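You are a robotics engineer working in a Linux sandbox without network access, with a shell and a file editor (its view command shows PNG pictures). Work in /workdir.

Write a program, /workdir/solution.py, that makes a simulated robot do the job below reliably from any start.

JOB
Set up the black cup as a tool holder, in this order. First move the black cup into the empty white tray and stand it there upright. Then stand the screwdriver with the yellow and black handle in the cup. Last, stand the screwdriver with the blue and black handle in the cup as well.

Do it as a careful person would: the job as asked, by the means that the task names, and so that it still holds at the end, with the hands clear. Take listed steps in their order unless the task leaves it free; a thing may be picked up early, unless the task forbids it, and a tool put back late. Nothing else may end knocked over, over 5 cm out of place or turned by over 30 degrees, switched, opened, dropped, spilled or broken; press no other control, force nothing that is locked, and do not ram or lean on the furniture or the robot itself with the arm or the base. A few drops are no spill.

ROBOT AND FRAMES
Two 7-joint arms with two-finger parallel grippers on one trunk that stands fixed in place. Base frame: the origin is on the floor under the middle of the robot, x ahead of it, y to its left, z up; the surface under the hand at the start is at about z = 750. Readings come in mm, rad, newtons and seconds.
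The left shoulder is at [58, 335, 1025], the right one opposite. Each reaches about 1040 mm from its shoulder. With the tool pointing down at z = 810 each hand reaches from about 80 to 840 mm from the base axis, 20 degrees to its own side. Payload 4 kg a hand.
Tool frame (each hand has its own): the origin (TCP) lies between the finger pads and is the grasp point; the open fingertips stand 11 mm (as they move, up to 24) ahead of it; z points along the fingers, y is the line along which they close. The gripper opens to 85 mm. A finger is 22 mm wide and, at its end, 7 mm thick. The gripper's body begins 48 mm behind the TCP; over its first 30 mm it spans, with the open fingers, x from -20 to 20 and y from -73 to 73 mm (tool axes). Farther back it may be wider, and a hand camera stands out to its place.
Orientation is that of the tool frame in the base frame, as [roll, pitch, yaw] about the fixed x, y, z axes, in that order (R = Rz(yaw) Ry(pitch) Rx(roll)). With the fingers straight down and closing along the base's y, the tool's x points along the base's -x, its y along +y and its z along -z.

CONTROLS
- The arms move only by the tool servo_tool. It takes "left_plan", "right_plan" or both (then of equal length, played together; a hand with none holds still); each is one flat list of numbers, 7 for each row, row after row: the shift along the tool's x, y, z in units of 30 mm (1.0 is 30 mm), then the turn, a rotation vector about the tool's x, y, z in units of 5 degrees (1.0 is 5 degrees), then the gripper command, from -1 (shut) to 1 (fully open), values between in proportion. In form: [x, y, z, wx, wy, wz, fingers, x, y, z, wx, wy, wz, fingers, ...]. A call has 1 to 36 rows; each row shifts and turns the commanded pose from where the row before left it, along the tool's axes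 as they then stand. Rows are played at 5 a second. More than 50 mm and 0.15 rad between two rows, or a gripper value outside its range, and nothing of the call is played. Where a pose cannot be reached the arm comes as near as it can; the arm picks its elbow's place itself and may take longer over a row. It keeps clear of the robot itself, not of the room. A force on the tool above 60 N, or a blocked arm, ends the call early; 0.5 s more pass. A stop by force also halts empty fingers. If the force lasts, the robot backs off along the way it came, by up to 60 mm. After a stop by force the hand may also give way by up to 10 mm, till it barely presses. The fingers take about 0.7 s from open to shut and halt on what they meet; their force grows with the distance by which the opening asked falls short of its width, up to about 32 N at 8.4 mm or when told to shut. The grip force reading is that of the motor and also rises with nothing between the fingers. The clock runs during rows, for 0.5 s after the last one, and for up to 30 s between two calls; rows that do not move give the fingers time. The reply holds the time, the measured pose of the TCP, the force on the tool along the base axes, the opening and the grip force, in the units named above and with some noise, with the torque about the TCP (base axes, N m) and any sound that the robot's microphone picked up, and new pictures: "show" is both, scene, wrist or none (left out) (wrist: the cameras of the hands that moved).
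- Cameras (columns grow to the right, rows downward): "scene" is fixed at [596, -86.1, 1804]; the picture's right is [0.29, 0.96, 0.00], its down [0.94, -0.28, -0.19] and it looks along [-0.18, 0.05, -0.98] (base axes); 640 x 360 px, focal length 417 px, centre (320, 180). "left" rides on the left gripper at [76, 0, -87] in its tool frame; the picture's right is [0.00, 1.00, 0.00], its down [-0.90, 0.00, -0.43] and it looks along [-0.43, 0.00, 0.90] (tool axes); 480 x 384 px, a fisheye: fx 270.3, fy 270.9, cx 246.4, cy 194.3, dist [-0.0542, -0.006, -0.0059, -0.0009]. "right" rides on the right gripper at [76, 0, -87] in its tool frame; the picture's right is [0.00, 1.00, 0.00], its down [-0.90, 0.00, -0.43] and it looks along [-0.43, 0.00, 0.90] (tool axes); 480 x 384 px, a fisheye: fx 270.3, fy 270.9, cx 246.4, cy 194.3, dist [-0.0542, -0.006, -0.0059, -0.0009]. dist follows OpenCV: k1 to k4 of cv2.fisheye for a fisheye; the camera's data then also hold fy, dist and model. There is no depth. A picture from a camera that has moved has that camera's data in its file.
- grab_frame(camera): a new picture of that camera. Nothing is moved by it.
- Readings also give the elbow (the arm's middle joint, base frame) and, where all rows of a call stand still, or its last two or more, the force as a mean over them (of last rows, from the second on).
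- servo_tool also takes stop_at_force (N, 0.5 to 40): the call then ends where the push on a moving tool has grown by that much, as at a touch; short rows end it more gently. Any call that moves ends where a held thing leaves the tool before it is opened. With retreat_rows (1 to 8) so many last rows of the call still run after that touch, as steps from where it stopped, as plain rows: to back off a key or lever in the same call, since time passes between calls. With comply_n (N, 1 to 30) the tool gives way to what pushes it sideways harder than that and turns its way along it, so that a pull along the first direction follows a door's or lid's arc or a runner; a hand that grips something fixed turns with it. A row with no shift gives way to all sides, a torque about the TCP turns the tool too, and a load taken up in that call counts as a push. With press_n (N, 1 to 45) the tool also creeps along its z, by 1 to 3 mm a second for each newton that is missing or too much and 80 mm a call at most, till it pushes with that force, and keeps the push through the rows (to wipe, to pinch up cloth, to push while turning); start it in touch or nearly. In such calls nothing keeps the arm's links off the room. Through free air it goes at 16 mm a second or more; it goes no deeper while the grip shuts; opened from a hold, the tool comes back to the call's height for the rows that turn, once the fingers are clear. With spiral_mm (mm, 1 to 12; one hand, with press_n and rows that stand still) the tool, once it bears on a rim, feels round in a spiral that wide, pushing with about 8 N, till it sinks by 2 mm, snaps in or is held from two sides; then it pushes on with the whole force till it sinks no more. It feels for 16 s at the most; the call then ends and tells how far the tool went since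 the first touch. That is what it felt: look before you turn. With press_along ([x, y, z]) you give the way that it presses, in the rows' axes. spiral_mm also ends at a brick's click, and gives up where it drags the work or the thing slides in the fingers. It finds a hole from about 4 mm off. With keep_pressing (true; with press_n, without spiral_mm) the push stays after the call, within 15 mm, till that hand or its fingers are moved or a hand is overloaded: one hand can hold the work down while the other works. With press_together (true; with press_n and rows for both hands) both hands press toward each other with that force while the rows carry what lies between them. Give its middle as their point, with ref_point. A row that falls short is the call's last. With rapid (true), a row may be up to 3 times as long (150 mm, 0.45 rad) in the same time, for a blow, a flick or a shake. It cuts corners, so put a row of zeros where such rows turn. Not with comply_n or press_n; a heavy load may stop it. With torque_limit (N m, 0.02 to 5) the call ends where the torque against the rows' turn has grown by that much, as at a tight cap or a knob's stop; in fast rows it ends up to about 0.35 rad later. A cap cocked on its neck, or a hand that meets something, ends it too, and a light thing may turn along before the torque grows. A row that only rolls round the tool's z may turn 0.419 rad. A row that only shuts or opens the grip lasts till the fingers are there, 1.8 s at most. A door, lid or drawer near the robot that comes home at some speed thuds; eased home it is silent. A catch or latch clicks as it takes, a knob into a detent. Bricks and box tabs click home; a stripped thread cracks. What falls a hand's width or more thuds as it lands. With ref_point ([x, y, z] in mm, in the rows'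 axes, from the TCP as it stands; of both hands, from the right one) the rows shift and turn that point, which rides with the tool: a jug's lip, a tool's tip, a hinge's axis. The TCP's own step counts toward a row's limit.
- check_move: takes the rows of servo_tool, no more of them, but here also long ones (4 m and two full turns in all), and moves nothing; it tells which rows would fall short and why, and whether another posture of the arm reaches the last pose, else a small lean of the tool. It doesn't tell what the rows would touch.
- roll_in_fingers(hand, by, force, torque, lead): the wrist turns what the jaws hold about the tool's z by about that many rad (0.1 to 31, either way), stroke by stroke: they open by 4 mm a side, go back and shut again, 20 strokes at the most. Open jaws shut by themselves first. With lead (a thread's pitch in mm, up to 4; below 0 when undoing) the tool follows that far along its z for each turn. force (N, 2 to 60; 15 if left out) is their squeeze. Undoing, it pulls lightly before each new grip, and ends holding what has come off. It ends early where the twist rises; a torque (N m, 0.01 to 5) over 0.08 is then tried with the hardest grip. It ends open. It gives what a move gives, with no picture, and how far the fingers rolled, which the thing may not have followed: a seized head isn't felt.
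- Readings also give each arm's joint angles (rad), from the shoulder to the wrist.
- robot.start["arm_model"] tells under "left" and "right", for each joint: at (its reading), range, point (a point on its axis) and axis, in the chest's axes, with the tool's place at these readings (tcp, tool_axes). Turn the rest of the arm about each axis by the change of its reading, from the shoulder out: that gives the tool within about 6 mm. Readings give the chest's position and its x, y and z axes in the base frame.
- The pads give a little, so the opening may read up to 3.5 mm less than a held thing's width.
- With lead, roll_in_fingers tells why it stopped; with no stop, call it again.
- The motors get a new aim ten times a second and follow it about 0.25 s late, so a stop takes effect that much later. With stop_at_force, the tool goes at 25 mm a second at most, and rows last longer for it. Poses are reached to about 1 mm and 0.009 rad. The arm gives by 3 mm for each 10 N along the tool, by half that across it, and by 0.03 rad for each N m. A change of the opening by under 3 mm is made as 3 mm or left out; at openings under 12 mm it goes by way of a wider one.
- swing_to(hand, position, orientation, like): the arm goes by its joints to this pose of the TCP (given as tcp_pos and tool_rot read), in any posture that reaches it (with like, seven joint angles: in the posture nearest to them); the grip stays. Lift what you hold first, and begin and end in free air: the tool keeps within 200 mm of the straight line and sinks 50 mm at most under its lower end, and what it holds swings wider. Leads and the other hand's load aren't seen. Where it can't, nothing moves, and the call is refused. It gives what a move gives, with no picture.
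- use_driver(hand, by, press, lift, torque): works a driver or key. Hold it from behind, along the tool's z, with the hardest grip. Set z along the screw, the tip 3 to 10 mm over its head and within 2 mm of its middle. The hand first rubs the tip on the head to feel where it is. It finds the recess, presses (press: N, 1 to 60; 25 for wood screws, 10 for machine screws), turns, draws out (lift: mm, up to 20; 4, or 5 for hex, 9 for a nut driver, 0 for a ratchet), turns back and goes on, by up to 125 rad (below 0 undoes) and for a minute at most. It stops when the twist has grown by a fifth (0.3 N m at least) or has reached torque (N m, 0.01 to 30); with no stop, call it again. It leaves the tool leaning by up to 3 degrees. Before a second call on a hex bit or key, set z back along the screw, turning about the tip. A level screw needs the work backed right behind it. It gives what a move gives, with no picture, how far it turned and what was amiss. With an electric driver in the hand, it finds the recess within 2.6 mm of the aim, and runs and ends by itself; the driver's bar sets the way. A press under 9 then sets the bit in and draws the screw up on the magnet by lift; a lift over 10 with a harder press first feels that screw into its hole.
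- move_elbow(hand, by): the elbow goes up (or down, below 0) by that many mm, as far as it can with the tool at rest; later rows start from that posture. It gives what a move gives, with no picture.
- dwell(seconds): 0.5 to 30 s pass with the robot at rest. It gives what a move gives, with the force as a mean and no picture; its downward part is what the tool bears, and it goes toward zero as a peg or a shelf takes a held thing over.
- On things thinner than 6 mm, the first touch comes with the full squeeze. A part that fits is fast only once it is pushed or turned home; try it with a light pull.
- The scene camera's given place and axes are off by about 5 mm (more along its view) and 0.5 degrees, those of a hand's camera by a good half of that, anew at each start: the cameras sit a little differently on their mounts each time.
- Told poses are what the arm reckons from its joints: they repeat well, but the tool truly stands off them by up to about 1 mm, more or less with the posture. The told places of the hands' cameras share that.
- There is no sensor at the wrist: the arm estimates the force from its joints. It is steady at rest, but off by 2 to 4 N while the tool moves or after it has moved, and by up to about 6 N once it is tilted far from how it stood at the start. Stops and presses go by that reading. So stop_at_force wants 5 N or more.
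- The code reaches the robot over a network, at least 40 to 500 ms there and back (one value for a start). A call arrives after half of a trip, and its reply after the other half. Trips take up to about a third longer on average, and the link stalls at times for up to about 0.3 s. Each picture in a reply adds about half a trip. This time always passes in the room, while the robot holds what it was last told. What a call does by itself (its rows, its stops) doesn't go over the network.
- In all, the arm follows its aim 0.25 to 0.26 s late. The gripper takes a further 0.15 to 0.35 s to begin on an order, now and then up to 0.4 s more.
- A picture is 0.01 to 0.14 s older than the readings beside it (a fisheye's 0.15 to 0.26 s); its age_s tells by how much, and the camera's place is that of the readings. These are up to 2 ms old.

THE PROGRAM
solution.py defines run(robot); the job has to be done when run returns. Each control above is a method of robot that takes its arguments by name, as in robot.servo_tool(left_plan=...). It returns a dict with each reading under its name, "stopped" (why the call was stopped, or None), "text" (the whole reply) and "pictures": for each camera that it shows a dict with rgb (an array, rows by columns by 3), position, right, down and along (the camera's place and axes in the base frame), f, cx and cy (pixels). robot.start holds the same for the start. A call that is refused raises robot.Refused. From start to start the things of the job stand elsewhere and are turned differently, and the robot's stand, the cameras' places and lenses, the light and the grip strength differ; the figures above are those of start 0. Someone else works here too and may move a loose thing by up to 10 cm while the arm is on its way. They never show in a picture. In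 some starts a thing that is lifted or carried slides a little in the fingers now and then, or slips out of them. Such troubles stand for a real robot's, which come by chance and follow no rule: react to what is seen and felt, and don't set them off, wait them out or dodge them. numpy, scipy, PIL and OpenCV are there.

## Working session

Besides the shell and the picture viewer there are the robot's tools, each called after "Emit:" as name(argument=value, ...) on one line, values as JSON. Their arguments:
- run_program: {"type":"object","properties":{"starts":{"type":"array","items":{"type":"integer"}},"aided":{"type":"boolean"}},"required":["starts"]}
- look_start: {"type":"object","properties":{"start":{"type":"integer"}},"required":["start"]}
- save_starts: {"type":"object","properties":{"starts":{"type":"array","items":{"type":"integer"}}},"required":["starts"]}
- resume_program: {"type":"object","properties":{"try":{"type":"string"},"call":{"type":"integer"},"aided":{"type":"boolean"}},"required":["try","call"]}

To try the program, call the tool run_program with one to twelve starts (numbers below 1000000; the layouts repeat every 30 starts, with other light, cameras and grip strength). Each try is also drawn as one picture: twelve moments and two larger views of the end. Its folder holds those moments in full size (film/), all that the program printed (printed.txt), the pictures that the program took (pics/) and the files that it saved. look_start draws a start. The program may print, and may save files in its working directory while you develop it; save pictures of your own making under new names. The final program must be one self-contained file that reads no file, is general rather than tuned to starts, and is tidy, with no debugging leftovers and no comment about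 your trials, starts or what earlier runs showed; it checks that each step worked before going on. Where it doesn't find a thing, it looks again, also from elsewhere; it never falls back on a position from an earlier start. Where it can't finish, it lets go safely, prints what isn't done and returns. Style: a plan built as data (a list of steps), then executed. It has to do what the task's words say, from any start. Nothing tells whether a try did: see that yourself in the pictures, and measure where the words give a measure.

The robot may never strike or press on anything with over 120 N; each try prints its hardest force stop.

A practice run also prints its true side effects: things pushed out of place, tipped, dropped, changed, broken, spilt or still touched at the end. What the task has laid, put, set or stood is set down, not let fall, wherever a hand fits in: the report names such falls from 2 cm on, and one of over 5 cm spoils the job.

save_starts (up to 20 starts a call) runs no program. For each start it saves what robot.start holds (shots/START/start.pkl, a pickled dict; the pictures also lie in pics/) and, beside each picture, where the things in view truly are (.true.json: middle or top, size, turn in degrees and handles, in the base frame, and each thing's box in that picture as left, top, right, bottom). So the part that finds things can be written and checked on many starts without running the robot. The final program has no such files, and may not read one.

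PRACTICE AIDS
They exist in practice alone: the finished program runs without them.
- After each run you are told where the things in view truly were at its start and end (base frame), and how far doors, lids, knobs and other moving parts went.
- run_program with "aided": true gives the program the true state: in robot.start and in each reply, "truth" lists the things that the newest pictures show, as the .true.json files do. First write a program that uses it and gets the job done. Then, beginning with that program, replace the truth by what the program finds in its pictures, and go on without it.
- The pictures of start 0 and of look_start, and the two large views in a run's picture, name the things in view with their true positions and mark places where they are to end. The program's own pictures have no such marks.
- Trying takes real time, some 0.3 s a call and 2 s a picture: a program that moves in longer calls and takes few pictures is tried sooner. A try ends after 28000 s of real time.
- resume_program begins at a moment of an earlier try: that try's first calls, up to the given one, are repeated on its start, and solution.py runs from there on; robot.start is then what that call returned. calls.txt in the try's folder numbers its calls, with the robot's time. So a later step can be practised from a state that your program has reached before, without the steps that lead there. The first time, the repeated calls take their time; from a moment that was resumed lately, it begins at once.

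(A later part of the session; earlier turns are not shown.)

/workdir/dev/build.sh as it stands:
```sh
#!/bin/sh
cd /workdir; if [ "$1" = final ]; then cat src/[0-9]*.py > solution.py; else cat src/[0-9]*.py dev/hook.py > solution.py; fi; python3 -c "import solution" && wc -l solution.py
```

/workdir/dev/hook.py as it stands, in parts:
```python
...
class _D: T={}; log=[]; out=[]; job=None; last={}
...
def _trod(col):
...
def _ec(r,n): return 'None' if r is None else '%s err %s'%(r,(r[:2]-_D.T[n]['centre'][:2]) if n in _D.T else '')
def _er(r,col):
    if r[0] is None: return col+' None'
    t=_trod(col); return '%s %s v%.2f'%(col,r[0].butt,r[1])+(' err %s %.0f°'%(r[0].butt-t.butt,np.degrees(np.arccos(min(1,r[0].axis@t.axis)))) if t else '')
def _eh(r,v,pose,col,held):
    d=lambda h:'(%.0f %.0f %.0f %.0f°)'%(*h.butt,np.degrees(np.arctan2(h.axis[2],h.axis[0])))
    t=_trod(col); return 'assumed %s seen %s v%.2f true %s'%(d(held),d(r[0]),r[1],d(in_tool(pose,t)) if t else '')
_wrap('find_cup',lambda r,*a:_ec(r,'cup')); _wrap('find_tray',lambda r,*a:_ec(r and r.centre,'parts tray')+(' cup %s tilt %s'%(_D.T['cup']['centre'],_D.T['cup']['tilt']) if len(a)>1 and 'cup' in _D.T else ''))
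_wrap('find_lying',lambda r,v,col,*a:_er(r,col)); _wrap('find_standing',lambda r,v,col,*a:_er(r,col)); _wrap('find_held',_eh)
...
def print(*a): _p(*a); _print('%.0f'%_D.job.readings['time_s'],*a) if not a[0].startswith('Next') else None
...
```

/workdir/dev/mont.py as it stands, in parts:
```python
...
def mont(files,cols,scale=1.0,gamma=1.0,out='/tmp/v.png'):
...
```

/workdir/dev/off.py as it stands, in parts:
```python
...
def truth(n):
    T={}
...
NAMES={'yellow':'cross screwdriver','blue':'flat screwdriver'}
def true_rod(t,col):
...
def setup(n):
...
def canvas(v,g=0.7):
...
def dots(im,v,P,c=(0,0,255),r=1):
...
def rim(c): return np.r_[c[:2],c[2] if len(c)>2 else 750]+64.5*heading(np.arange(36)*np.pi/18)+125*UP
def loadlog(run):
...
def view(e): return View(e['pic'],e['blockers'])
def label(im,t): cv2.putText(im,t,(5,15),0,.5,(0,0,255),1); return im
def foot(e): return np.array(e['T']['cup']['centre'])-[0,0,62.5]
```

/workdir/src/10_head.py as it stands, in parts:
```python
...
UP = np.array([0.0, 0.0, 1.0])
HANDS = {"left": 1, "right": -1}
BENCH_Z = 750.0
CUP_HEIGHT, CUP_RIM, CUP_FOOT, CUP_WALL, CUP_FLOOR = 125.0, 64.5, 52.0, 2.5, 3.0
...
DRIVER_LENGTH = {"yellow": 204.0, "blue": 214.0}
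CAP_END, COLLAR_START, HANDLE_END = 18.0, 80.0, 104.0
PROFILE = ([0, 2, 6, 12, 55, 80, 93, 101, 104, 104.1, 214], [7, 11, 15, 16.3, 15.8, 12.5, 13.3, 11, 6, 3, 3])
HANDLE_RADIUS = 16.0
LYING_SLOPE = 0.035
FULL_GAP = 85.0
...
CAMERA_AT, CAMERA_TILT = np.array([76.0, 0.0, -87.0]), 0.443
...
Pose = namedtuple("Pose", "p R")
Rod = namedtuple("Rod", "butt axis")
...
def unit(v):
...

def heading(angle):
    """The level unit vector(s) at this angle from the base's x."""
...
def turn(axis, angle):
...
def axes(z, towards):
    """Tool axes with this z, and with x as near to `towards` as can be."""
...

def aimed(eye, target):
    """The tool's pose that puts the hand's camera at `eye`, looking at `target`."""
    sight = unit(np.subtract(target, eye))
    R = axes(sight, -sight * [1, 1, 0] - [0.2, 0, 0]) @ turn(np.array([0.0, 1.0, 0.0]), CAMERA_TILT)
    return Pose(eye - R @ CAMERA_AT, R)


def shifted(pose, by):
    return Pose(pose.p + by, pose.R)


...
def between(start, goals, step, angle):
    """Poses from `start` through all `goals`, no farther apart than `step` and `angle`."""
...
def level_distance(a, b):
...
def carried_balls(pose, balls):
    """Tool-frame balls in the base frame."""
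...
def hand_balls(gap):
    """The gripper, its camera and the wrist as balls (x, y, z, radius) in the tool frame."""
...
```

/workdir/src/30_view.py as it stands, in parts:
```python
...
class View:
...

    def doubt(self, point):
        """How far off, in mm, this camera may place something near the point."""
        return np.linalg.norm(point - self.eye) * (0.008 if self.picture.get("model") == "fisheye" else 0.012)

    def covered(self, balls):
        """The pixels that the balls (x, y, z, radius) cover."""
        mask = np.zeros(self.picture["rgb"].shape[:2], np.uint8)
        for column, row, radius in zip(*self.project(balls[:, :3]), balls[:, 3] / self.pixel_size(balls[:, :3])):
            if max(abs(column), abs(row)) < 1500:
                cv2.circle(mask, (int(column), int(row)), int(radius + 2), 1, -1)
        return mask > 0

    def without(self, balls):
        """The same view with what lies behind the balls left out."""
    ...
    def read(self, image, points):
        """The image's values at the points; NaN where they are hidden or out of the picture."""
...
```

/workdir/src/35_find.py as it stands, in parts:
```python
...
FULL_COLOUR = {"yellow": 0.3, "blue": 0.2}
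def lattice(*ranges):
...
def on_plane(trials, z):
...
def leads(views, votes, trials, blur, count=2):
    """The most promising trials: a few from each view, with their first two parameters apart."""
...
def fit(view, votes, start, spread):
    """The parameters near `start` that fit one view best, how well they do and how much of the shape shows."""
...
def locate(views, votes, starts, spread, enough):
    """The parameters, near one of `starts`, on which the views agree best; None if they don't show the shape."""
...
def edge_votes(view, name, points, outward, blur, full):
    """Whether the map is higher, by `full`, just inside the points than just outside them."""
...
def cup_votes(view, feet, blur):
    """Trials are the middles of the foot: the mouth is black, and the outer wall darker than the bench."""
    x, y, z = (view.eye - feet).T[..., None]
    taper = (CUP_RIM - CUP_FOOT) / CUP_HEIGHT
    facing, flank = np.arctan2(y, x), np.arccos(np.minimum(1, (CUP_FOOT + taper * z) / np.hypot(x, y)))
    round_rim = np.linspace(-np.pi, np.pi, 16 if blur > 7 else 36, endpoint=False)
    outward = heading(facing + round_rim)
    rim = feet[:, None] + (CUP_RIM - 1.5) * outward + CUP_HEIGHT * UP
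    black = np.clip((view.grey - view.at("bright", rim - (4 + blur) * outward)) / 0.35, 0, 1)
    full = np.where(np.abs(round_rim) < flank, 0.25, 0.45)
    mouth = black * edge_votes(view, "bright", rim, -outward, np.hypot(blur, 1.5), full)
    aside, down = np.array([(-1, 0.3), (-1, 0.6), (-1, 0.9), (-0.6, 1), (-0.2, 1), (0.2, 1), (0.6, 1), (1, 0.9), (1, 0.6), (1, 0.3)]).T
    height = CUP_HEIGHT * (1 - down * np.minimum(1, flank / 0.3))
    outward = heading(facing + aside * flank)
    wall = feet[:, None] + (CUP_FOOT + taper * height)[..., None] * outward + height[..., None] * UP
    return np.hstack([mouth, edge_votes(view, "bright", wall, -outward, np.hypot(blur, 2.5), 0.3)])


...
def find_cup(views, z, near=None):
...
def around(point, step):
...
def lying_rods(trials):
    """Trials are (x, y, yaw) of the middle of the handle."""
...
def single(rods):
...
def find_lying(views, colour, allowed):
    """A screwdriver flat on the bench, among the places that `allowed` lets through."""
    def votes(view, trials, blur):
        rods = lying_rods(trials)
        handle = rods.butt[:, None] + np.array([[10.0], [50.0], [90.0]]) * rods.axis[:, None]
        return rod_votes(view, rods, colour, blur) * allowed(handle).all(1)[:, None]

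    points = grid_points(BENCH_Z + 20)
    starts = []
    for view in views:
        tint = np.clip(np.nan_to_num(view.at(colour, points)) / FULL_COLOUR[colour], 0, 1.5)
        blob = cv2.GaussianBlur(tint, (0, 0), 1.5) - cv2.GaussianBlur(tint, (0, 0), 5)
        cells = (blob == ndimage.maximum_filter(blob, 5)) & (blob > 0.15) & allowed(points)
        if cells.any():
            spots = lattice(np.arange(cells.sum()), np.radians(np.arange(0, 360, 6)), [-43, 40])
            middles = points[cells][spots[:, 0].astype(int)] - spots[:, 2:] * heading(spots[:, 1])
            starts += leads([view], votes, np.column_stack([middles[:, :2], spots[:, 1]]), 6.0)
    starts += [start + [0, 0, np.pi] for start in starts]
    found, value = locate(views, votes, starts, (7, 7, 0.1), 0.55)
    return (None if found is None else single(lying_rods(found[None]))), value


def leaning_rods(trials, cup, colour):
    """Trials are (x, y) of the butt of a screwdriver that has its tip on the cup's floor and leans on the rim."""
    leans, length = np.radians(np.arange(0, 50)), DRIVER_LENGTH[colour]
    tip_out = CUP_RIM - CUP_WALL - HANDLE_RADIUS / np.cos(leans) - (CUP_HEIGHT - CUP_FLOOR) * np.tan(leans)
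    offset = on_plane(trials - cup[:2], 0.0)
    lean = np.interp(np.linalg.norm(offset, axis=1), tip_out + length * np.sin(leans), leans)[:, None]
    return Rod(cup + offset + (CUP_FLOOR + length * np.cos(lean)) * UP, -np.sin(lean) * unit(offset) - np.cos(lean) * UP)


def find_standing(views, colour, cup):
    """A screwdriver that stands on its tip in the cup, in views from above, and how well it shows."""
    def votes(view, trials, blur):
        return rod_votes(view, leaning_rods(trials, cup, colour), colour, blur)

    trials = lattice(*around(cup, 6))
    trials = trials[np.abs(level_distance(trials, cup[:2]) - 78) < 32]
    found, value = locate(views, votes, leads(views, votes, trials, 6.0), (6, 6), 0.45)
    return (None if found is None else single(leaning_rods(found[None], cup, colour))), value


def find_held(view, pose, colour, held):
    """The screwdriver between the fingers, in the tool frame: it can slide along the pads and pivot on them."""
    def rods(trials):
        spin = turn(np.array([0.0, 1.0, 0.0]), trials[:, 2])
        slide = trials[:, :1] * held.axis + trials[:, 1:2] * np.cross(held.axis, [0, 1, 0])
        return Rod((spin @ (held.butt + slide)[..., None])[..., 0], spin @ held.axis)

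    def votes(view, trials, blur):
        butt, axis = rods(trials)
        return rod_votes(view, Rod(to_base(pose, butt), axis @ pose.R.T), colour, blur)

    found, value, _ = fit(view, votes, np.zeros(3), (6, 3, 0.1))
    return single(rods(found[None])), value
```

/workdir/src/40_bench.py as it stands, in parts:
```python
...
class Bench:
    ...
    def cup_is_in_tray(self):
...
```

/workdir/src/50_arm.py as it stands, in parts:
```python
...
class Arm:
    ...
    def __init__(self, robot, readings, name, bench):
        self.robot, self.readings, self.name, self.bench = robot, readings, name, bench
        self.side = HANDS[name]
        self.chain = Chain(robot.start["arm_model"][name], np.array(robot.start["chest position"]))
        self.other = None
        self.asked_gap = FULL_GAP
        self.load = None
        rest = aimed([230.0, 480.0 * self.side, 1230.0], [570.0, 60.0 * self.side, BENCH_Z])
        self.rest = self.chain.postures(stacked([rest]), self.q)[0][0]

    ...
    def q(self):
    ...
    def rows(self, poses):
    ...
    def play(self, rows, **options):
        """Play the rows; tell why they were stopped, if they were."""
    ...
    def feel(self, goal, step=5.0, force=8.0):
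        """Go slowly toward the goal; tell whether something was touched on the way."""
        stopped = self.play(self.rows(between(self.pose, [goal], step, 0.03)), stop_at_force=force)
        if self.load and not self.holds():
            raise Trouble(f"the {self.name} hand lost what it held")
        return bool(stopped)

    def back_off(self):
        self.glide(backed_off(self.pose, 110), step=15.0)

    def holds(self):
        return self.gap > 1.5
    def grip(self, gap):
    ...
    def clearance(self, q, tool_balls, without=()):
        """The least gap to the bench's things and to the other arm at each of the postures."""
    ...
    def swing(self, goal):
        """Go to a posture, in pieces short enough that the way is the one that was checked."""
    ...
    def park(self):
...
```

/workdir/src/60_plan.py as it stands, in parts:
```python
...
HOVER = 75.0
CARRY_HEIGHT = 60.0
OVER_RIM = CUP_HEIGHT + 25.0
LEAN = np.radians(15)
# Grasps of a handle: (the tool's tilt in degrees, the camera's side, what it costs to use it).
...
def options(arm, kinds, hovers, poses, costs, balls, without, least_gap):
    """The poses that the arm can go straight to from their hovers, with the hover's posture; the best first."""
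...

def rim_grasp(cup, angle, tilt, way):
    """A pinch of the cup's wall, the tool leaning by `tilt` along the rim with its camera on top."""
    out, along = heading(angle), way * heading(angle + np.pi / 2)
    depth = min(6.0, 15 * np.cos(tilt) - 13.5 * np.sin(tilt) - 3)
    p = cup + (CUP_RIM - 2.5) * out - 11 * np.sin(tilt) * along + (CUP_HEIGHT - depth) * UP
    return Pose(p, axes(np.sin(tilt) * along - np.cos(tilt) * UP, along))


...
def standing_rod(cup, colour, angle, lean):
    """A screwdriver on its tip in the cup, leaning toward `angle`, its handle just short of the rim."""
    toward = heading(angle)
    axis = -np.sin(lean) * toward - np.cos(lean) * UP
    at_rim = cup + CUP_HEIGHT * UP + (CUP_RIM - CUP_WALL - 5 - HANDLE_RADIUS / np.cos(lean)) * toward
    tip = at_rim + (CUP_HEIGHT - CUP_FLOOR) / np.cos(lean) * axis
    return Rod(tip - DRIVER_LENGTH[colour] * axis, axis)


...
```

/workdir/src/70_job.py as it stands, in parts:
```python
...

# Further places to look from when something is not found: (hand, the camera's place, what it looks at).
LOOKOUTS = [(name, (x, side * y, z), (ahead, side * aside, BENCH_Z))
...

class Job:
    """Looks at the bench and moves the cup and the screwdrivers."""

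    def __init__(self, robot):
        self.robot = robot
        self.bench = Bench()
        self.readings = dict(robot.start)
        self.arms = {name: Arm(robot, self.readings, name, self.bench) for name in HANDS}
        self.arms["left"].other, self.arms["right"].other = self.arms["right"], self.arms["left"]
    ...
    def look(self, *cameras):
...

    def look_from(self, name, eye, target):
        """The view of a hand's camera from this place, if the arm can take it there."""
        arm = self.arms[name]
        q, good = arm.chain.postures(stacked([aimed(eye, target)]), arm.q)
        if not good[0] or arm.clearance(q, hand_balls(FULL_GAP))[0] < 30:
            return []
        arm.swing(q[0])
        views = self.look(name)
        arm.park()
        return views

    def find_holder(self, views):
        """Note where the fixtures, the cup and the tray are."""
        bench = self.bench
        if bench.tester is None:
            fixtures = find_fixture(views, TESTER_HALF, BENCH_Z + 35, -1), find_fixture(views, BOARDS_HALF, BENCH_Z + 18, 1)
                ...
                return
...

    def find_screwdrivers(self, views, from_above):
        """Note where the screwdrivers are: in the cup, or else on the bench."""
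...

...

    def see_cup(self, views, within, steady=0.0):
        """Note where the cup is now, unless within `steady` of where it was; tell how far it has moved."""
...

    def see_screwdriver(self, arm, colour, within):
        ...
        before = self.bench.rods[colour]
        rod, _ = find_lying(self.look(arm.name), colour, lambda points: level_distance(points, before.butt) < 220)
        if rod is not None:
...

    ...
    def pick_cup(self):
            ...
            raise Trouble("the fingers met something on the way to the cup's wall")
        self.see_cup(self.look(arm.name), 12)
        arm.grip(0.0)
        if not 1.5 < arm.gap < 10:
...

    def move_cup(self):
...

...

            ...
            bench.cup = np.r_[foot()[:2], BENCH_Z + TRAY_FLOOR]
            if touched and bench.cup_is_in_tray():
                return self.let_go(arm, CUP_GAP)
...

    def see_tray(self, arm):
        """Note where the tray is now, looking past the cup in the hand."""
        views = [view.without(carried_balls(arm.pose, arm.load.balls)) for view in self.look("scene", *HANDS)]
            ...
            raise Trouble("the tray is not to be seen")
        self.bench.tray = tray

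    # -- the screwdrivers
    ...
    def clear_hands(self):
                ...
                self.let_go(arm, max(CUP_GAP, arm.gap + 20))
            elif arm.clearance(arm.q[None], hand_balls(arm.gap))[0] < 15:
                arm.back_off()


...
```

View /tmp/v.png

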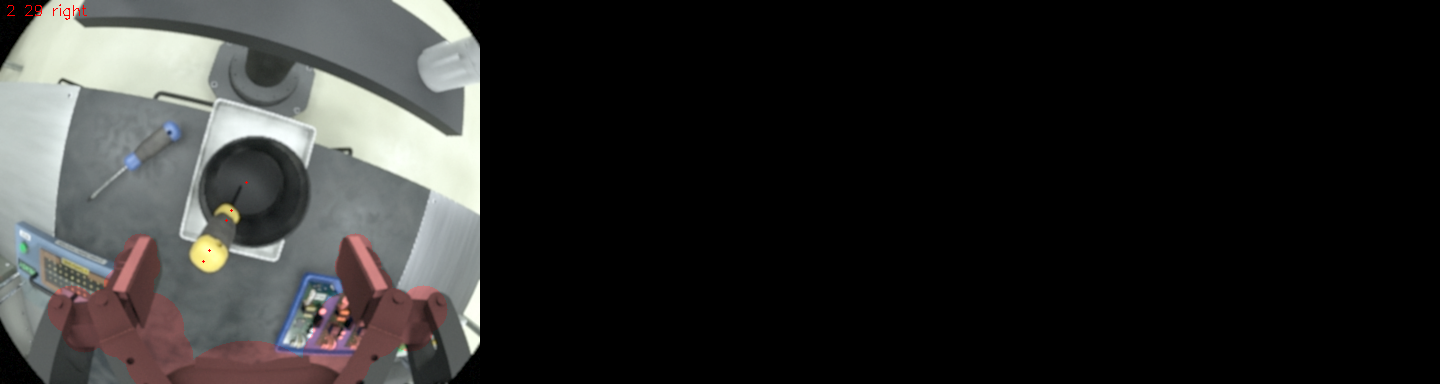

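```bash
cd /workdir && sed -n 28,42p runs/009_start6/log.txt | cut -c1-520; sed -n 31,42p runs/009_start7/log.txt | cut -c1-200;  sed -n 41,50p runs/009_start4/log.txt | cut -c1-200
cat > /tmp/t9.py <<'EOF'
exec(open('/workdir/dev/off.py').read())
ims=[]
L=loadlog('009_start4')
for i in (4,5,11,18,19,20):
    e=L[i]; v=view(e); im=canvas(v); dots(im,v,rim(foot(e))); ims.append(label(im,f'{i} {e["cam"]} {e["tag"]}'))
mont(ims,3)
EOF
python3 /tmp/t9.py
```

```text
 103.3    find_lying yellow [452.8 367.7 766.8] v0.70 err [1.6 1.9 1.8] 2° [pic 15, 0.4s]
 104.8    find_lying yellow [452.4 367.2 766.8] v0.71 err [1.2 1.4 1.8] 2° [pic 16, 0.2s]
 104.8   #43 servo_tool right [476.4 388.2 777.7] gap 56.5 F [-2.3, -1.3, 0.5]  
 112.0    find_held assumed (-32 -0 -11 40°) seen (-33 0 -8 40°) v0.73 true (-34 1 -10 38°) [pic 17, 0.1s]
 112.0 REFUSED swing_to it found no way there; nothing moved {'hand': 'right', 'position': [579.8858617638718, 64.70188400827463, 1102.7476079116584], 'like': [0.48726222996199753, 0.6169236966272492, 0.010428961386045973, 0.9155229393110457, -0.37152344942383175, 1.3257390322631981, -1.8593004885295554], 'orientation': [-2.9746362595762967, 0.43047988915408064, -1.3821417148662818]} [array([-0.7, -0.1,  0.1,  1.6, -0.4,  1.8, -1.7]), array([ 1.2,  1. ,  0.1,  0.9,  0.3,  0.6, -0.6])]
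 120.5    find_held assumed (-32 -0 -11 40°) seen (-34 0 -8 40°) v0.78 true (-35 0 -11 38°) [pic 18, 0.1s]
 120.5    find_cup [607.  -1. 754.] err [-2. -1.] [pic 21, 0.3s]
 122.8   #55 servo_tool right [610.3  34.4 986.7] gap 33.5 F [-0.4, -3.8, -0.9]  
 127.3    find_cup [607.3  -0.1 754. ] err [-1.7 -0.1] [pic 24, 0.5s]
 127.3   #59 servo_tool right [610.   35.2 927.7] gap 33.5 F [-0.9, -3.3, 0.6] stopped in row 24 (right hand): the force on the tool changed by as mu 
 133.9    let_go right [610.   35.2 927.7] yellow
 133.9    TRUTH cross screwdriver [609.0, 10.0, 842.0] yaw -89.0 tilt 49
 143.8    find_cup [607.2  -4.8 750. ] err [-1.8 -4.8] [pic 27, 1.1s]
 143.8    find_tray [603.4   0.7 750. ] err [-12.6  -2.3] [pic 27, 1.7s]
 143.8    find_cup [607.2  -4.8 750. ] err [-1.8 -4.8] [pic 27, 1.3s]
 103.7   #41 servo_tool left [650.5 397.3 776.2] gap 56.3 F [-1.7, -1.5, -1.0]  
 110.7    find_held assumed (-28 0 -14 47°) seen (-27 0 -12 44°) v0.72 true (-27 -1 -11 45°) [pic 17, 0.1s]
 117.4    find_held assumed (-28 0 -14 47°) seen (-26 0 -14 47°) v0.74 true (-28 -0 -11 45°) [pic 18, 0.1s]
 117.4    find_cup [613.7  31.3 754. ] err [-2.3 -1.7] [pic 21, 0.3s]
 119.1   #53 servo_tool left [656.9  52.5 989.5] gap 33.6 F [0.2, -2.4, -2.6]  
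 123.3    find_cup [611.7  30.6 754. ] err [-4.3 -2.4] [pic 24, 0.5s]
 123.3   #57 servo_tool left [658.5  50.6 933.9] gap 33.6 F [1.1, -0.9, -0.2] stopped in row 21 (left hand): the force on the tool changed by as muc 
 128.9    let_go left [658.5  50.6 933.9] yellow
 128.9    TRUTH cross screwdriver [624.0, 37.0, 842.0] yaw -151.0 tilt 52
 146.2    find_cup [620.5  30.3 750. ] err [ 5.5 -2.7] [pic 27, 1.2s]
 146.2    find_tray [613.7  40.1 750. ] err [-4.3  0.1] [pic 27, 1.5s]
 146.2    find_cup [620.5  30.3 750. ] err [ 5.5 -2.7] [pic 27, 1.1s]
 109.7    find_cup [ 896.5 -142.   750. ] err [ 2.5 -2. ] [pic 17, 0.1s]
 119.9    find_tray [ 470.4 -118.2  750. ] err [-11.6  25.8] cup [481.0, -143.0, 869.0] tilt 5 [pic 20, 0.4s]
 122.9    find_tray [ 471.8 -117.6  750. ] err [-10.2  26.4] cup [472.0, -114.0, 869.0] tilt 5 [pic 23, 0.2s]
 124.3   #58 servo_tool right [433.8 -64.9 884.7] gap 5.3 F [-2.0, -0.5, -1.1] stopped in row 19 (right hand): the force on the tool changed by as mu 
 128.7    find_tray [ 470.6 -118.   750. ] err [-11.4  26. ] cup [473.0, -113.0, 820.0] tilt 5 [pic 26, 0.6s]
 128.7    let_go right [433.8 -64.9 884.7] cup
 128.7    TRUTH cup [476.0, -110.0, 817.0] yaw 58.0 tilt 0
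 142.5    find_cup [ 478.4 -109.8  750. ] err [2.4 0.2] [pic 29, 1.5s]
 142.5    find_tray [ 476.9 -147.8  750. ] err [-5.1 -3.8] [pic 29, 1.9s]
 142.5    find_cup [ 478.4 -109.8  750. ] err [2.4 0.2] [pic 29, 1.0s]
```

View /tmp/v.png

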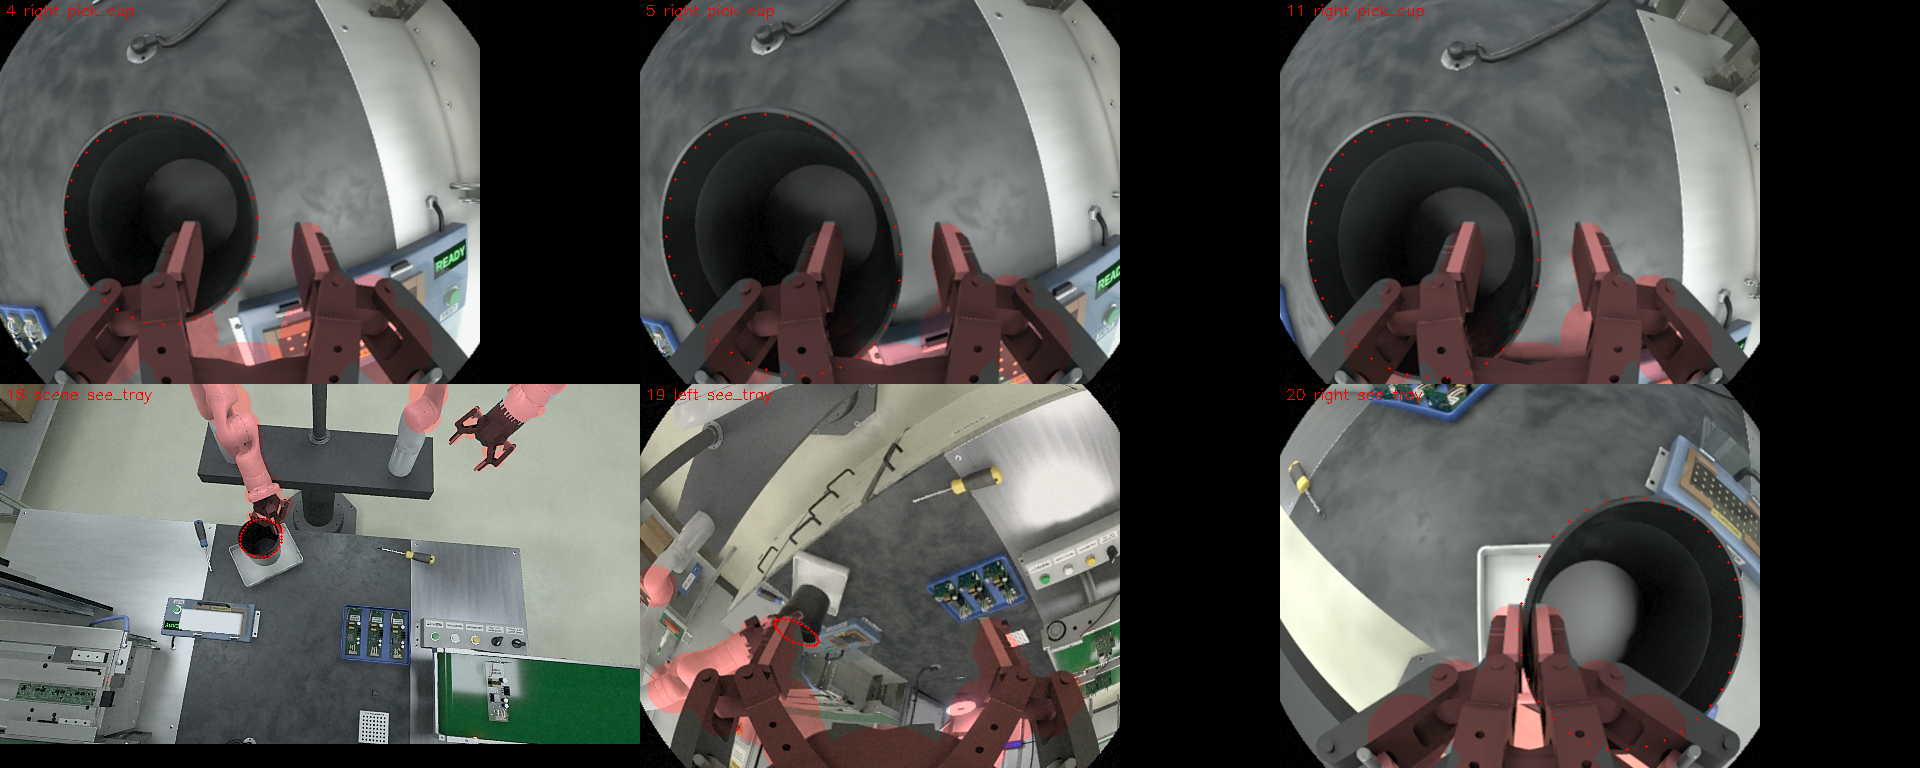

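```bash
cd /workdir && cat > /tmp/t10.py <<'EOF'
exec(open('/workdir/dev/off.py').read())
print({(t['name'],tuple(t['size'])) for n in range(40) for t in truth(n).values() if t['name'] in('cup','parts tray',*NAMES.values())})
def pose_of(e,k): return Pose(np.array(e['rd'][k+'_tcp_pos']),Rotation.from_euler('xyz',e['rd'][k+'_tool_rot']).as_matrix())
for run in ['009_start%d'%n for n in (2,3,4,5,6,7)]+['008_start1']:
    L=loadlog(run); I=[i for i,e in enumerate(L) if e['tag']=='see_tray'][:3]
    t=L[I[0]]['T']['parts tray']; true=np.r_[t['centre'][:2],np.radians(t['yaw']+90)]
    out=[]
    for i in I:
        e=L[i]; k=[k for k in HANDS if e['load'][k]][0]
        v=view(e).without(carried_balls(pose_of(e,k),e['load'][k][1]))
        f,val,sh=fit(v,tray_votes,true,(10,10,.08)); out.append('%s%s %s v%.2f s%.2f'%(e['cam'][0],'*'*(k==e['cam']),(f-true)*[1,1,57],val,sh))
    print(run,' | '.join(out))
EOF
python3 /tmp/t10.py
```

```text
{('cross screwdriver', (204.0, 34.0, 31.0)), ('parts tray', (160.0, 220.0, 30.0)), ('cup', (130.0, 130.0, 125.0)), ('flat screwdriver', (214.0, 34.0, 31.0))}
009_start2 s [ 9.9  2.6 -0.1] v1.00 s0.60 | l [-0.2 25.4 -0.5] v0.81 s0.80 | r* [-0.7  0.6 -0.2] v0.85 s0.42
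009_start3 s [11.3  1.7 -0.4] v0.99 s0.55 | l [-5.1 12.3  2.1] v0.92 s0.80 | r* [-0.3 -4.3  0.8] v0.30 s0.15
009_start4 s [ 3.9 -2.8  2.6] v0.98 s0.72 | l [-10.4  24.4  -2.9] v0.98 s0.72 | r* [-0.2  5.2 -2.7] v0.41 s0.25
009_start5 s [-3.1  2.   2.3] v0.96 s0.72 | l [-13.9  10.7  -0.1] v0.92 s0.70 | r* [ 2.6 -1.1  0.3] v0.85 s0.47
009_start6 s [ 1.  -5.4  1.6] v1.00 s0.57 | l [-5.7 -1.8  0.4] v0.89 s0.72 | r* [ 2.4 -0.7  1.6] v0.15 s0.07
009_start7 s [ 8.2 -3.  -0.7] v1.00 s0.50 | l* [-2.   4.  -0.7] v0.25 s0.12 | r [-1.5 -8.7 -0.1] v0.94 s0.75
008_start1 s [-0.   0.8 -0.9] v0.96 s0.65 | l [-8.8  8.4 -0.7] v1.00 s0.70 | r* [39.6 -6.8 -3.3] v0.05 s0.23
```

```bash
cd /workdir && python3 - <<'EOF'
def sub(f,a,b,n=1):
    s=open(f).read(); assert s.count(a)>=1,(f,a); open(f,'w').write(s.replace(a,b) if n==0 else s.replace(a,b,n))
def cut(f,a,b,new):
    s=open(f).read(); i=s.index(a); j=s.index(b,i); open(f,'w').write(s[:i]+new+s[j:])
cut('src/10_head.py','def aimed(','def shifted','''def aimed(eye, target, roll=0.0):
    """The tool's pose that puts the hand's camera at `eye`, looking at `target`."""
    sight = unit(np.subtract(target, eye))
    R = axes(sight, turn(sight, roll) @ (-sight * [1, 1, 0] - [0.2, 0, 0])) @ turn(np.array([0.0, 1.0, 0.0]), CAMERA_TILT)
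    return Pose(eye - R @ CAMERA_AT, R)


''')
cut('src/30_view.py','    def doubt(','    def covered','''    def doubt(self, point):
        """How far off, in mm, this camera may place something near the point: more from afar and from aslant."""
        sight = self.eye - point
        return 0.012 * (sight @ sight) / max(sight[2], 50.0)

''')
f='src/35_find.py'
sub(f,'-outward, np.hypot(blur, 1.5), full)','-outward, np.hypot(blur, 3.5), full)')
sub(f,'rim - (4 + blur) * outward','rim - (5 + blur) * outward')
cut(f,'def find_standing','def find_held','''def cap_votes(view, rods, colour, blur):
    """Trials are stacked Rods that are seen from the butt's end or from the side: the outline of the coloured cap."""
    butt, axis = rods.butt[:, None], rods.axis[:, None]
    sight = unit(butt - view.eye)
    across = unit(np.cross(axis, sight))
    angles = np.radians(np.arange(15, 360, 30))[:, None]
    outward = np.cos(angles) * across + np.sin(angles) * np.cross(sight, across)
    slant = (outward * axis).sum(-1, keepdims=True)
    station = np.interp(slant, [-1, -0.7, 0, 0.3], [0, 5, 12, CAP_END])
    points = butt + station * axis + np.interp(station, *PROFILE) * unit(outward - slant * axis)
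    return edge_votes(view, colour, points, outward, np.hypot(min(blur, 7.0), 3.0), FULL_COLOUR[colour])


def find_standing(views, colour, cup):
    """A screwdriver that stands on its tip in the cup, and how well it shows; one view has to be from above."""
    def votes(view, trials, blur):
        return cap_votes(view, leaning_rods(trials, cup, colour), colour, blur)

    trials = lattice(*around(cup, 5))
    trials = trials[np.abs(level_distance(trials, cup[:2]) - 78) < 32]
    from_above = [view for view in views if view.doubt(cup) < 8]
    starts = [start for start in leads(from_above, votes, trials, 5.0)
              if max(fit(view, votes, start, (4, 4))[1] for view in from_above) > 0.6]
    found, value = locate(views, votes, starts, (5, 5), 0.6)
    return (None if found is None else single(leaning_rods(found[None], cup, colour))), value


''')
f='src/60_plan.py'
sub(f,'LEAN = np.radians(15)','LEAN = np.radians(13)')
sub(f,'(CUP_RIM - CUP_WALL - 5 - HANDLE_RADIUS / np.cos(lean))','(CUP_RIM - CUP_WALL - HANDLE_RADIUS / np.cos(lean))')
sub(f,'def rim_grasp(','''def choose_lookout(arms, spot):
    """The best posture from which a hand's camera looks down on this spot of the bench; None if there is none."""
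    kinds = list(product(np.radians(np.arange(0, 360, 45)), (20.0, 100.0, 200.0)))
    poses = [aimed(spot + [-back, 0, LOOKOUT_HEIGHT], spot + 40 * UP, roll) for roll, back in kinds]
    found = [options(arm, kinds, poses, poses, [back / 80 for _, back in kinds], hand_balls(FULL_GAP), (), 40) for arm in arms]
    return min(sum(found, []), key=lambda choice: choice.cost, default=None)


def rim_grasp(''')
sub(f,'CARRY_HEIGHT = 60.0\n','CARRY_HEIGHT = 60.0\nLOOKOUT_HEIGHT = 425.0\n')
f='src/50_arm.py'
sub(f,'        self.load = None\n','        self.load = None\n        self.is_down = False\n')
sub(f,'''        stopped = self.play(self.rows(between(self.pose, [goal], step, 0.03)), stop_at_force=force)''','''        self.is_down = True
        stopped = self.play(self.rows(between(self.pose, [goal], step, 0.03)), stop_at_force=force)''')
sub(f,'''110), step=15.0)
''','''110), step=15.0)
        self.is_down = False
''')
f='src/70_job.py'
cut(f,'# Further places to look from','class Job','''# Spots of the bench to look down on when something is not found.
LOOKOUTS = [np.array([x, y, BENCH_Z]) for x, y in ((520, 0), (500, 330), (500, -330), (850, 0), (720, 330))]


''')
cut(f,'    def look_from(','    def find_holder','''    def look_down(self, spot):
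        """The view of a hand's camera from above this spot, if an arm can take it there."""
        choice = choose_lookout(self.arms.values(), spot)
        if choice is None:
            return []
        choice.arm.swing(choice.q)
        views = self.look(choice.arm.name)
        choice.arm.park()
        return views

''')
cut(f,'    def find_screwdrivers(','    def see_cup','''    def find_screwdrivers(self, views):
        """Note where the screwdrivers are: in the cup, or else on the bench."""
        bench = self.bench
        bench.rods = {}
        for colour in DRIVER_LENGTH:
            rod, value = find_standing(views, colour, bench.cup)
            if value < 0.35:
                rod, value = find_lying(views, colour, bench.is_open)
            if value >= 0.35:
                bench.rods[colour] = rod

    def survey(self):
        """Find all things: with the arms drawn back, from above the tray, and from elsewhere if some don't show."""
        bench = self.bench
        for arm in self.arms.values():
            arm.park()
        views = self.look("scene", *HANDS)
        self.find_holder(views)
        for spot in ([] if bench.tray is None else [bench.tray.centre]) + LOOKOUTS:
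            views += self.look_down(spot)
            self.find_holder(views)
            if bench.cup is not None and bench.tray is not None:
                self.find_screwdrivers(views)
                if len(bench.rods) == len(DRIVER_LENGTH):
                    return

''')
sub(f,'''        self.see_cup(self.look(arm.name), 12)
        arm.grip(0.0)''','''        arm.grip(0.0)''')
sub(f,'''            if touched and bench.cup_is_in_tray():''','''            if touched and foot()[2] < BENCH_Z + 15 and bench.cup_is_in_tray():''')
sub(f,'''"""Note where the tray is now, looking past the cup in the hand."""''','''"""Note where the tray is now, if it has clearly moved, looking past the cup in the hand."""''')
sub(f,'''        self.bench.tray = tray
''','''        if level_distance(tray.centre, self.bench.tray.centre) > 20:
            self.bench.tray = tray
''')
sub(f,'''elif arm.clearance(arm.q[None], hand_balls(arm.gap))[0] < 15:''','''elif arm.is_down:''')
EOF
cat > /tmp/t11.py <<'EOF'
exec(open('/workdir/dev/off.py').read())
for run in ['009_start%d'%n for n in (2,3,4,5,6,7)]+['008_start1','008_start0']:
    L=loadlog(run); I=[i for i,e in enumerate(L) if e['tag'] in('survey','look_from') and e['T']['cross screwdriver']['centre'][2]>800]
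    I=I[:4] if run[2]=='9' else I[-3:]
    for col in NAMES:
        out=[]
        for i in I:
            e=L[i]; v=view(e); r=true_rod(e['T'][NAMES[col]],col); cup=foot(e)
            if r.butt[2]<800: continue
            votes=lambda view,t,b: cap_votes(view,leaning_rods(t,cup,col),col,b)
            f,val,sh=fit(v,votes,r.butt[:2],(5,5)); out.append('%s d%.0f %s v%.2f s%.2f'%(e['cam'][0],v.doubt(cup),f-r.butt[:2],val,sh))
        if out: print(run,col,' | '.join(out))
L=loadlog('009_start2'); V=[view(L[i]) for i in (26,27,28,29)]
for col in NAMES: print(find_standing(V,col,foot(L[29])))
L=loadlog('009_start4')
for i in (3,4,5,11,17): print(find_cup([view(L[i])],750,foot(L[i]))-foot(L[i]))
for n in (0,3,5,7,9):
    b,arms,T=setup(n)
    for s in [b.tray.centre]+[np.array([x,y,750.]) for x, y in ((520, 0), (500, 330), (500, -330), (850, 0), (720, 330))]:
        t=time.time(); c=choose_lookout(arms,s); print(c and '%s %.0f %.0f c%.1f'%(c.arm.name,np.degrees(c.kind[0]),c.kind[1],c.cost),end=' | ')
    print('%.1f'%(time.time()-t))
EOF
python3 /tmp/t11.py
```

```text
009_start2 yellow s d14 [-13.7 -12.4] v0.76 s1.00 | l d12 [-16.4  16.6] v0.70 s1.00 | r d12 [-35.3 -16.8] v0.84 s1.00 | r d5 [14.2  0.6] v0.53 s1.00
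009_start3 yellow s d15 [-24.1  -6.5] v0.91 s1.00 | l d14 [ -2.  -21.5] v0.22 s1.00 | r d13 [-5.2 14.2] v0.21 s1.00 | s d15 [-24.1  -6.5] v0.91 s1.00
009_start4 yellow s d16 [-6.8 16.5] v0.44 s1.00 | l d16 [ 10.9 -26.5] v0.29 s1.00 | r d11 [-28.5  -7.2] v0.79 s1.00 | s d16 [-6.8 16.4] v0.45 s1.00
009_start5 yellow s d15 [-25.8 -15.6] v0.99 s1.00 | l d16 [ 12.3 -26.9] v0.17 s1.00 | r d11 [-31.3  -2.4] v0.80 s1.00 | s d15 [-25.8 -15.6] v0.99 s1.00
009_start6 yellow s d15 [-16.5   5.9] v0.99 s1.00 | l d15 [ 18.2 -24.8] v0.47 s1.00 | r d15 [8.4 1.1] v0.08 s1.00 | s d15 [-16.9   5.9] v0.99 s1.00
009_start7 yellow s d15 [-6.4  0. ] v1.00 s1.00 | l d14 [ 21.8 -22. ] v0.47 s1.00 | r d16 [-19.1 -12.5] v0.19 s1.00 | s d15 [-6.5  0.1] v1.00 s1.00
008_start1 yellow s d17 [ -8.5 -27.8] v0.92 s1.00 | l d10 [-31.9   1.8] v0.67 s1.00 | r d17 [-12.1 -22.2] v0.65 s1.00
008_start1 blue s d17 [19.2 -9.9] v0.73 s1.00 | l d10 [13.7 15.3] v0.45 s1.00 | r d17 [-7.   0.6] v0.09 s1.00
008_start0 yellow s d13 [-3.1  5.3] v0.91 s1.00 | l d12 [0. 0.] v0.00 s0.00 | r d13 [ 1.4 -1.6] v0.12 s0.17
008_start0 blue s d13 [-13.9  -8.1] v1.00 s1.00 | l d12 [-15.8 -22.3] v0.15 s1.00 | r d13 [-13.6  -8.3] v0.66 s0.58
(Rod(butt=array([451.6, -31.9, 891.3]), axis=array([-0.6,  0.5, -0.7])), np.float64(0.7363376163301013))
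(None, 0.0)
[ 4.1  3.4 -0.5]
[-0.6 -0.2 -0.5]Traceback (most recent call last):
  File "/tmp/t11.py", line 16, in <module>
    for i in (3,4,5,11,17): print(find_cup([view(L[i])],750,foot(L[i]))-foot(L[i]))
                                  ~~~~~~~~~~~~~~~~~~~~~~~~~~~~~~~~~~~~~^~~~~~~~~~~
TypeError: unsupported operand type(s) for -: 'NoneType' and 'float'
```

```bash
cd /workdir && python3 - <<'EOF'
def sub(f,a,b,n=1):
    s=open(f).read(); assert s.count(a)>=1,(f,a); open(f,'w').write(s.replace(a,b) if n==0 else s.replace(a,b,n))
def cut(f,a,b,new):
    s=open(f).read(); i=s.index(a); j=s.index(b,i); open(f,'w').write(s[:i]+new+s[j:])
f='src/35_find.py'
cut(f,'def leaning_rods','def cap_votes','''def leaning_rods(trials, cup, colour):
    """Trials are (x, y) of where the handle rests on the cup's rim, and the lean; the tip is on the cup's floor."""
    at_rim, lean = on_plane(trials, cup[2] + CUP_HEIGHT), np.clip(trials[:, 2:], 0.1, 0.8)
    axis = -np.sin(lean) * unit(on_plane(trials - cup, 0.0)) - np.cos(lean) * UP
    return Rod(at_rim - (DRIVER_LENGTH[colour] - (CUP_HEIGHT - CUP_FLOOR) / np.cos(lean)) * axis, axis)


''')
cut(f,'def find_standing','def find_held','''def find_standing(views, colour, cup):
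    """A screwdriver that stands on its tip in the cup, as told by the views from above it; None if there is none."""
    def votes(view, trials, blur):
        off_rim = np.abs(level_distance(trials, cup) - resting_radius(trials[:, 2]))
        return cap_votes(view, leaning_rods(trials, cup, colour), colour, blur) - (off_rim[:, None] / 25) ** 2

    views = [view for view in views if view.doubt(cup) < 8]
    angle, lean = lattice(np.radians(np.arange(0, 360, 4)), np.radians(np.arange(10, 45, 5))).T
    trials = np.column_stack([(cup + resting_radius(lean)[:, None] * heading(angle))[:, :2], lean])
    found, _ = locate(views, votes, leads(views, votes, trials, 4.0), (3, 3, 0.08), 0.6)
    return None if found is None else single(leaning_rods(found[None], cup, colour))


''')
sub(f,'def leaning_rods','''def resting_radius(lean):
    """How far from the cup's axis a handle's axis passes the rim that it leans on."""
    return CUP_RIM - CUP_WALL - WAIST_RADIUS / np.cos(lean)


def leaning_rods''')
sub('src/10_head.py','HANDLE_RADIUS = 16.0','HANDLE_RADIUS, WAIST_RADIUS = 16.0, 13.5')
sub('src/60_plan.py','(CUP_RIM - CUP_WALL - HANDLE_RADIUS / np.cos(lean))','(resting_radius(lean) - 2)')
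sub(f,'''    found, value = locate(views, votes, starts, (7, 7, 0.1), 0.55)
    return (None if found is None else single(lying_rods(found[None]))), value''','''    found, value = locate(views, votes, starts, (7, 7, 0.1), 0.55)
    return None if value < 0.35 else single(lying_rods(found[None]))''')
f='src/70_job.py'
cut(f,'            rod, value = find_standing','    def survey','''            rod = find_standing(views, colour, bench.cup) or find_lying(views, colour, bench.is_open)
            if rod:
                bench.rods[colour] = rod

''')
sub(f,'rod, _ = find_lying','rod = find_lying')
f='dev/hook.py'
cut(f,'def _er(','def _eh','''def _er(r,col):
    if r is None: return col+' None'
    t=_trod(col); return '%s %s v%.2f'%(col,r.butt,_D.val)+(' err %s %.0f°'%(r.butt-t.butt,np.degrees(np.arccos(min(1,r.axis@t.axis)))) if t else '')
_loc=locate
def locate(*a):
    r=_loc(*a); _D.val=r[1]; return r
''')
sub(f,"_ec(r,'cup'))","_ec(r,'cup')+' v%.2f'%_D.val)")
EOF
cat > /tmp/t11.py <<'EOF'
exec(open('/workdir/dev/off.py').read())
L=loadlog('009_start2')
_l=locate
def locate(*a):
    r=_l(*a); print('   v%.2f'%r[1],end=' '); return r
for i,e in enumerate(L):
    if e['tag']=='look_from' and i<60:
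        print(i,[find_standing([view(e)],col,foot(e)) for col in NAMES], true_rod(e['T']['cross screwdriver'],'yellow').butt)
L=loadlog('009_start4')
for i in (3,4,5,11,17):
    v=view(L[i]); vo=lambda v,t,b: cup_votes(v,on_plane(t,750),b); f=fit(v,vo,foot(L[i])[:2],(10,10)); print(f,(10*vo(v,f[0][None],1.5)).round())
for n in (0,3,5,7,9):
    b,arms,T=setup(n)
    for s in [b.tray.centre]+[np.array([x,y,750.]) for x, y in ((520, 0), (500, 330), (500, -330), (850, 0), (720, 330))]:
        t=time.time(); c=choose_lookout(arms,s); print(c and '%s %.0f %.0f c%.1f'%(c.arm.name,np.degrees(c.kind[0]),c.kind[1],c.cost),end=' | ')
    print('%.1f'%(time.time()-t))
EOF
python3 /tmp/t11.py
```

```text
   v0.00    v0.00 15 [None, None] [483.  229.5 766.8]
   v0.83    v0.00 29 [Rod(butt=array([477.8, -33.6, 948. ]), axis=array([-0.3,  0.2, -0.9])), None] [476.4 -34.2 952.4]
   v0.83    v0.00 30 [Rod(butt=array([476.8, -36.3, 949.5]), axis=array([-0.3,  0.2, -0.9])), None] [476.4 -34.2 952.4]
   v0.83    v0.00 35 [Rod(butt=array([478.5, -33.8, 947.3]), axis=array([-0.3,  0.2, -0.9])), None] [476.4 -34.2 952.4]
   v0.82    v0.00 36 [Rod(butt=array([476.8, -36.1, 950.3]), axis=array([-0.3,  0.2, -0.9])), None] [476.4 -34.2 952.4]
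   v0.83    v0.00 41 [Rod(butt=array([478.4, -33.6, 947.3]), axis=array([-0.3,  0.2, -0.9])), None] [476.4 -34.2 952.4]
   v0.82    v0.00 42 [Rod(butt=array([476.8, -36.2, 950.3]), axis=array([-0.3,  0.2, -0.9])), None] [476.4 -34.2 952.4]
   v0.83    v0.00 47 [Rod(butt=array([477.5, -33.5, 948.3]), axis=array([-0.3,  0.2, -0.9])), None] [476.4 -34.2 952.4]
   v0.83    v0.00 48 [Rod(butt=array([477.1, -36.7, 948.5]), axis=array([-0.3,  0.2, -0.9])), None] [476.4 -34.2 952.4]
   v0.83    v0.00 53 [Rod(butt=array([477.8, -33.7, 947.4]), axis=array([-0.3,  0.2, -0.9])), None] [476.4 -34.2 952.4]
   v0.82    v0.00 54 [Rod(butt=array([477.2, -36.9, 949.4]), axis=array([-0.3,  0.2, -0.9])), None] [476.4 -34.2 952.4]
   v0.83    v0.00 59 [Rod(butt=array([478.7, -33.5, 946.2]), axis=array([-0.3,  0.2, -0.9])), None] [476.4 -34.2 952.4]
(array([ 896., -132.]), np.float64(1.0), np.float64(0.8478260869565217)) [[10. 10. 10. 10. 10. nan nan nan nan nan nan nan 10. 10. 10. 10. 10. 10. 10. 10. 10. 10. 10. 10. 10. 10. 10. 10. 10. 10. 10. 10. 10. 10. 10. 10. 10. 10. 10. 10. 10. 10. 10. 10. 10. 10.]]
(array([ 898.4, -132. ]), np.float64(1.0), np.float64(0.8478260869565217)) [[10. 10. 10. 10. nan nan nan nan nan nan nan 10. 10. 10. 10. 10. 10. 10. 10. 10. 10. 10. 10. 10. 10. 10. 10. 10. 10. 10. 10. 10. 10. 10. 10. 10. 10. 10. 10. 10. 10. 10. 10. 10. 10. 10.]]
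(array([ 894.3, -129.6]), np.float64(0.5659569349628721), np.float64(0.8043478260869565)) [[ 9. 10. -0. nan nan nan nan  0. nan nan nan nan nan  8. 10. 10. 10.  0.  0.  0.  0.  9.  0.  0.  0.  0.  0.  0.  0.  0.  0.  5.  9. 10.  9.  9. 10. 10. 10. 10. 10. 10. 10. 10. 10. 10.]]
(array([ 893.5, -132.4]), np.float64(0.5420288268196931), np.float64(0.782608695652174)) [[10. 10. 10. 10. nan nan nan nan nan nan nan nan nan nan 10. 10.  8.  8.  6.  1.  2.  0.  0.  0.  0.  0.  0.  0.  0.  0.  0.  0.  0.  0.  3.  7. 10. 10. 10. 10. 10. 10. 10. 10. 10. 10.]]
(array([ 896. , -140.2]), np.float64(1.0), np.float64(0.782608695652174)) [[10. 10. 10. 10. 10. 10. 10. 10. 10. 10. 10. 10. 10. 10. 10. 10. 10. 10. 10. 10. 10. 10. nan nan nan nan nan nan nan nan nan nan 10. 10. 10. 10. 10. 10. 10. 10. 10. 10. 10. 10. 10. 10.]]
right 135 20 c0.4 | right 135 20 c0.4 | left 180 20 c0.5 | right 180 20 c0.5 | right 180 100 c1.5 | left 180 20 c0.4 | 0.2
left 225 20 c0.4 | left 225 20 c0.4 | left 180 20 c0.5 | right 180 20 c0.5 | right 180 100 c1.5 | left 180 20 c0.4 | 0.3
left 225 20 c0.4 | right 135 20 c0.4 | left 180 20 c0.5 | right 180 20 c0.5 | left 180 100 c1.5 | left 180 20 c0.4 | 0.3
right 135 20 c0.4 | left 225 20 c0.4 | left 180 20 c0.5 | right 180 20 c0.5 | left 180 100 c1.5 | left 180 20 c0.4 | 0.3
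left 225 20 c0.4 | right 135 20 c0.4 | left 180 20 c0.5 | right 180 20 c0.5 | left 180 100 c1.5 | left 180 20 c0.4 | 0.2
```

```bash
cd /workdir && cat > /tmp/t12.py <<'EOF'
exec(open('/workdir/dev/off.py').read())
L=loadlog('009_start4')
for i in (3,4,5,9,10,11,15,16,17):
    e=L[i]; t=e['T']['cup']; print(i,t['centre'],t['tilt'],e['pic']['position'],e['pic'].get('age_s'),e['rd']['right_tcp_pos'],e['rd']['right_wrist_force'])
EOF
python3 /tmp/t12.py; dev/build.sh
```

```text
3 [896.0, -132.0, 813.0] 0 [ 886.  -190.2 1052.1] 0.153 [854.8, -182.9, 942.3] [-1.1, -0.5, -0.7]
4 [896.0, -132.0, 813.0] 0 [ 899.3 -193.2 1024.5] 0.168 [867.9, -185.8, 915.0] [-0.5, -0.2, 0.1]
5 [896.0, -132.0, 813.0] 0 [ 909.6 -197.4  980.3] 0.164 [877.9, -188.9, 870.1] [-0.6, -2.5, 0.6]
9 [896.0, -132.0, 813.0] 0 [ 878.9 -192.3 1058.8] 0.175 [866.3, -192.5, 945.0] [0.9, -2.8, -1.0]
10 [896.0, -132.0, 813.0] 0 [ 891.5 -192.3 1030.3] 0.177 [878.7, -192.8, 916.1] [-0.9, -1.2, 0.8]
11 [896.0, -132.0, 813.0] 0 [ 904.1 -191.8  987.7] 0.157 [891.3, -192.6, 873.6] [-0.6, -2.4, 0.6]
15 [894.0, -140.0, 813.0] 0 [ 868.7  -87.9 1059.2] 0.176 [856.5, -92.0, 945.0] [-1.3, -1.6, -1.0]
16 [894.0, -140.0, 813.0] 0 [ 874.   -82.1 1029.7] 0.158 [861.6, -85.8, 915.9] [-1.2, -1.9, -1.2]
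17 [894.0, -140.0, 813.0] 0 [886.5 -77.5 987.3] 0.151 [874.1, -81.4, 873.4] [0.1, -2.5, -1.6]
1321 solution.py
```

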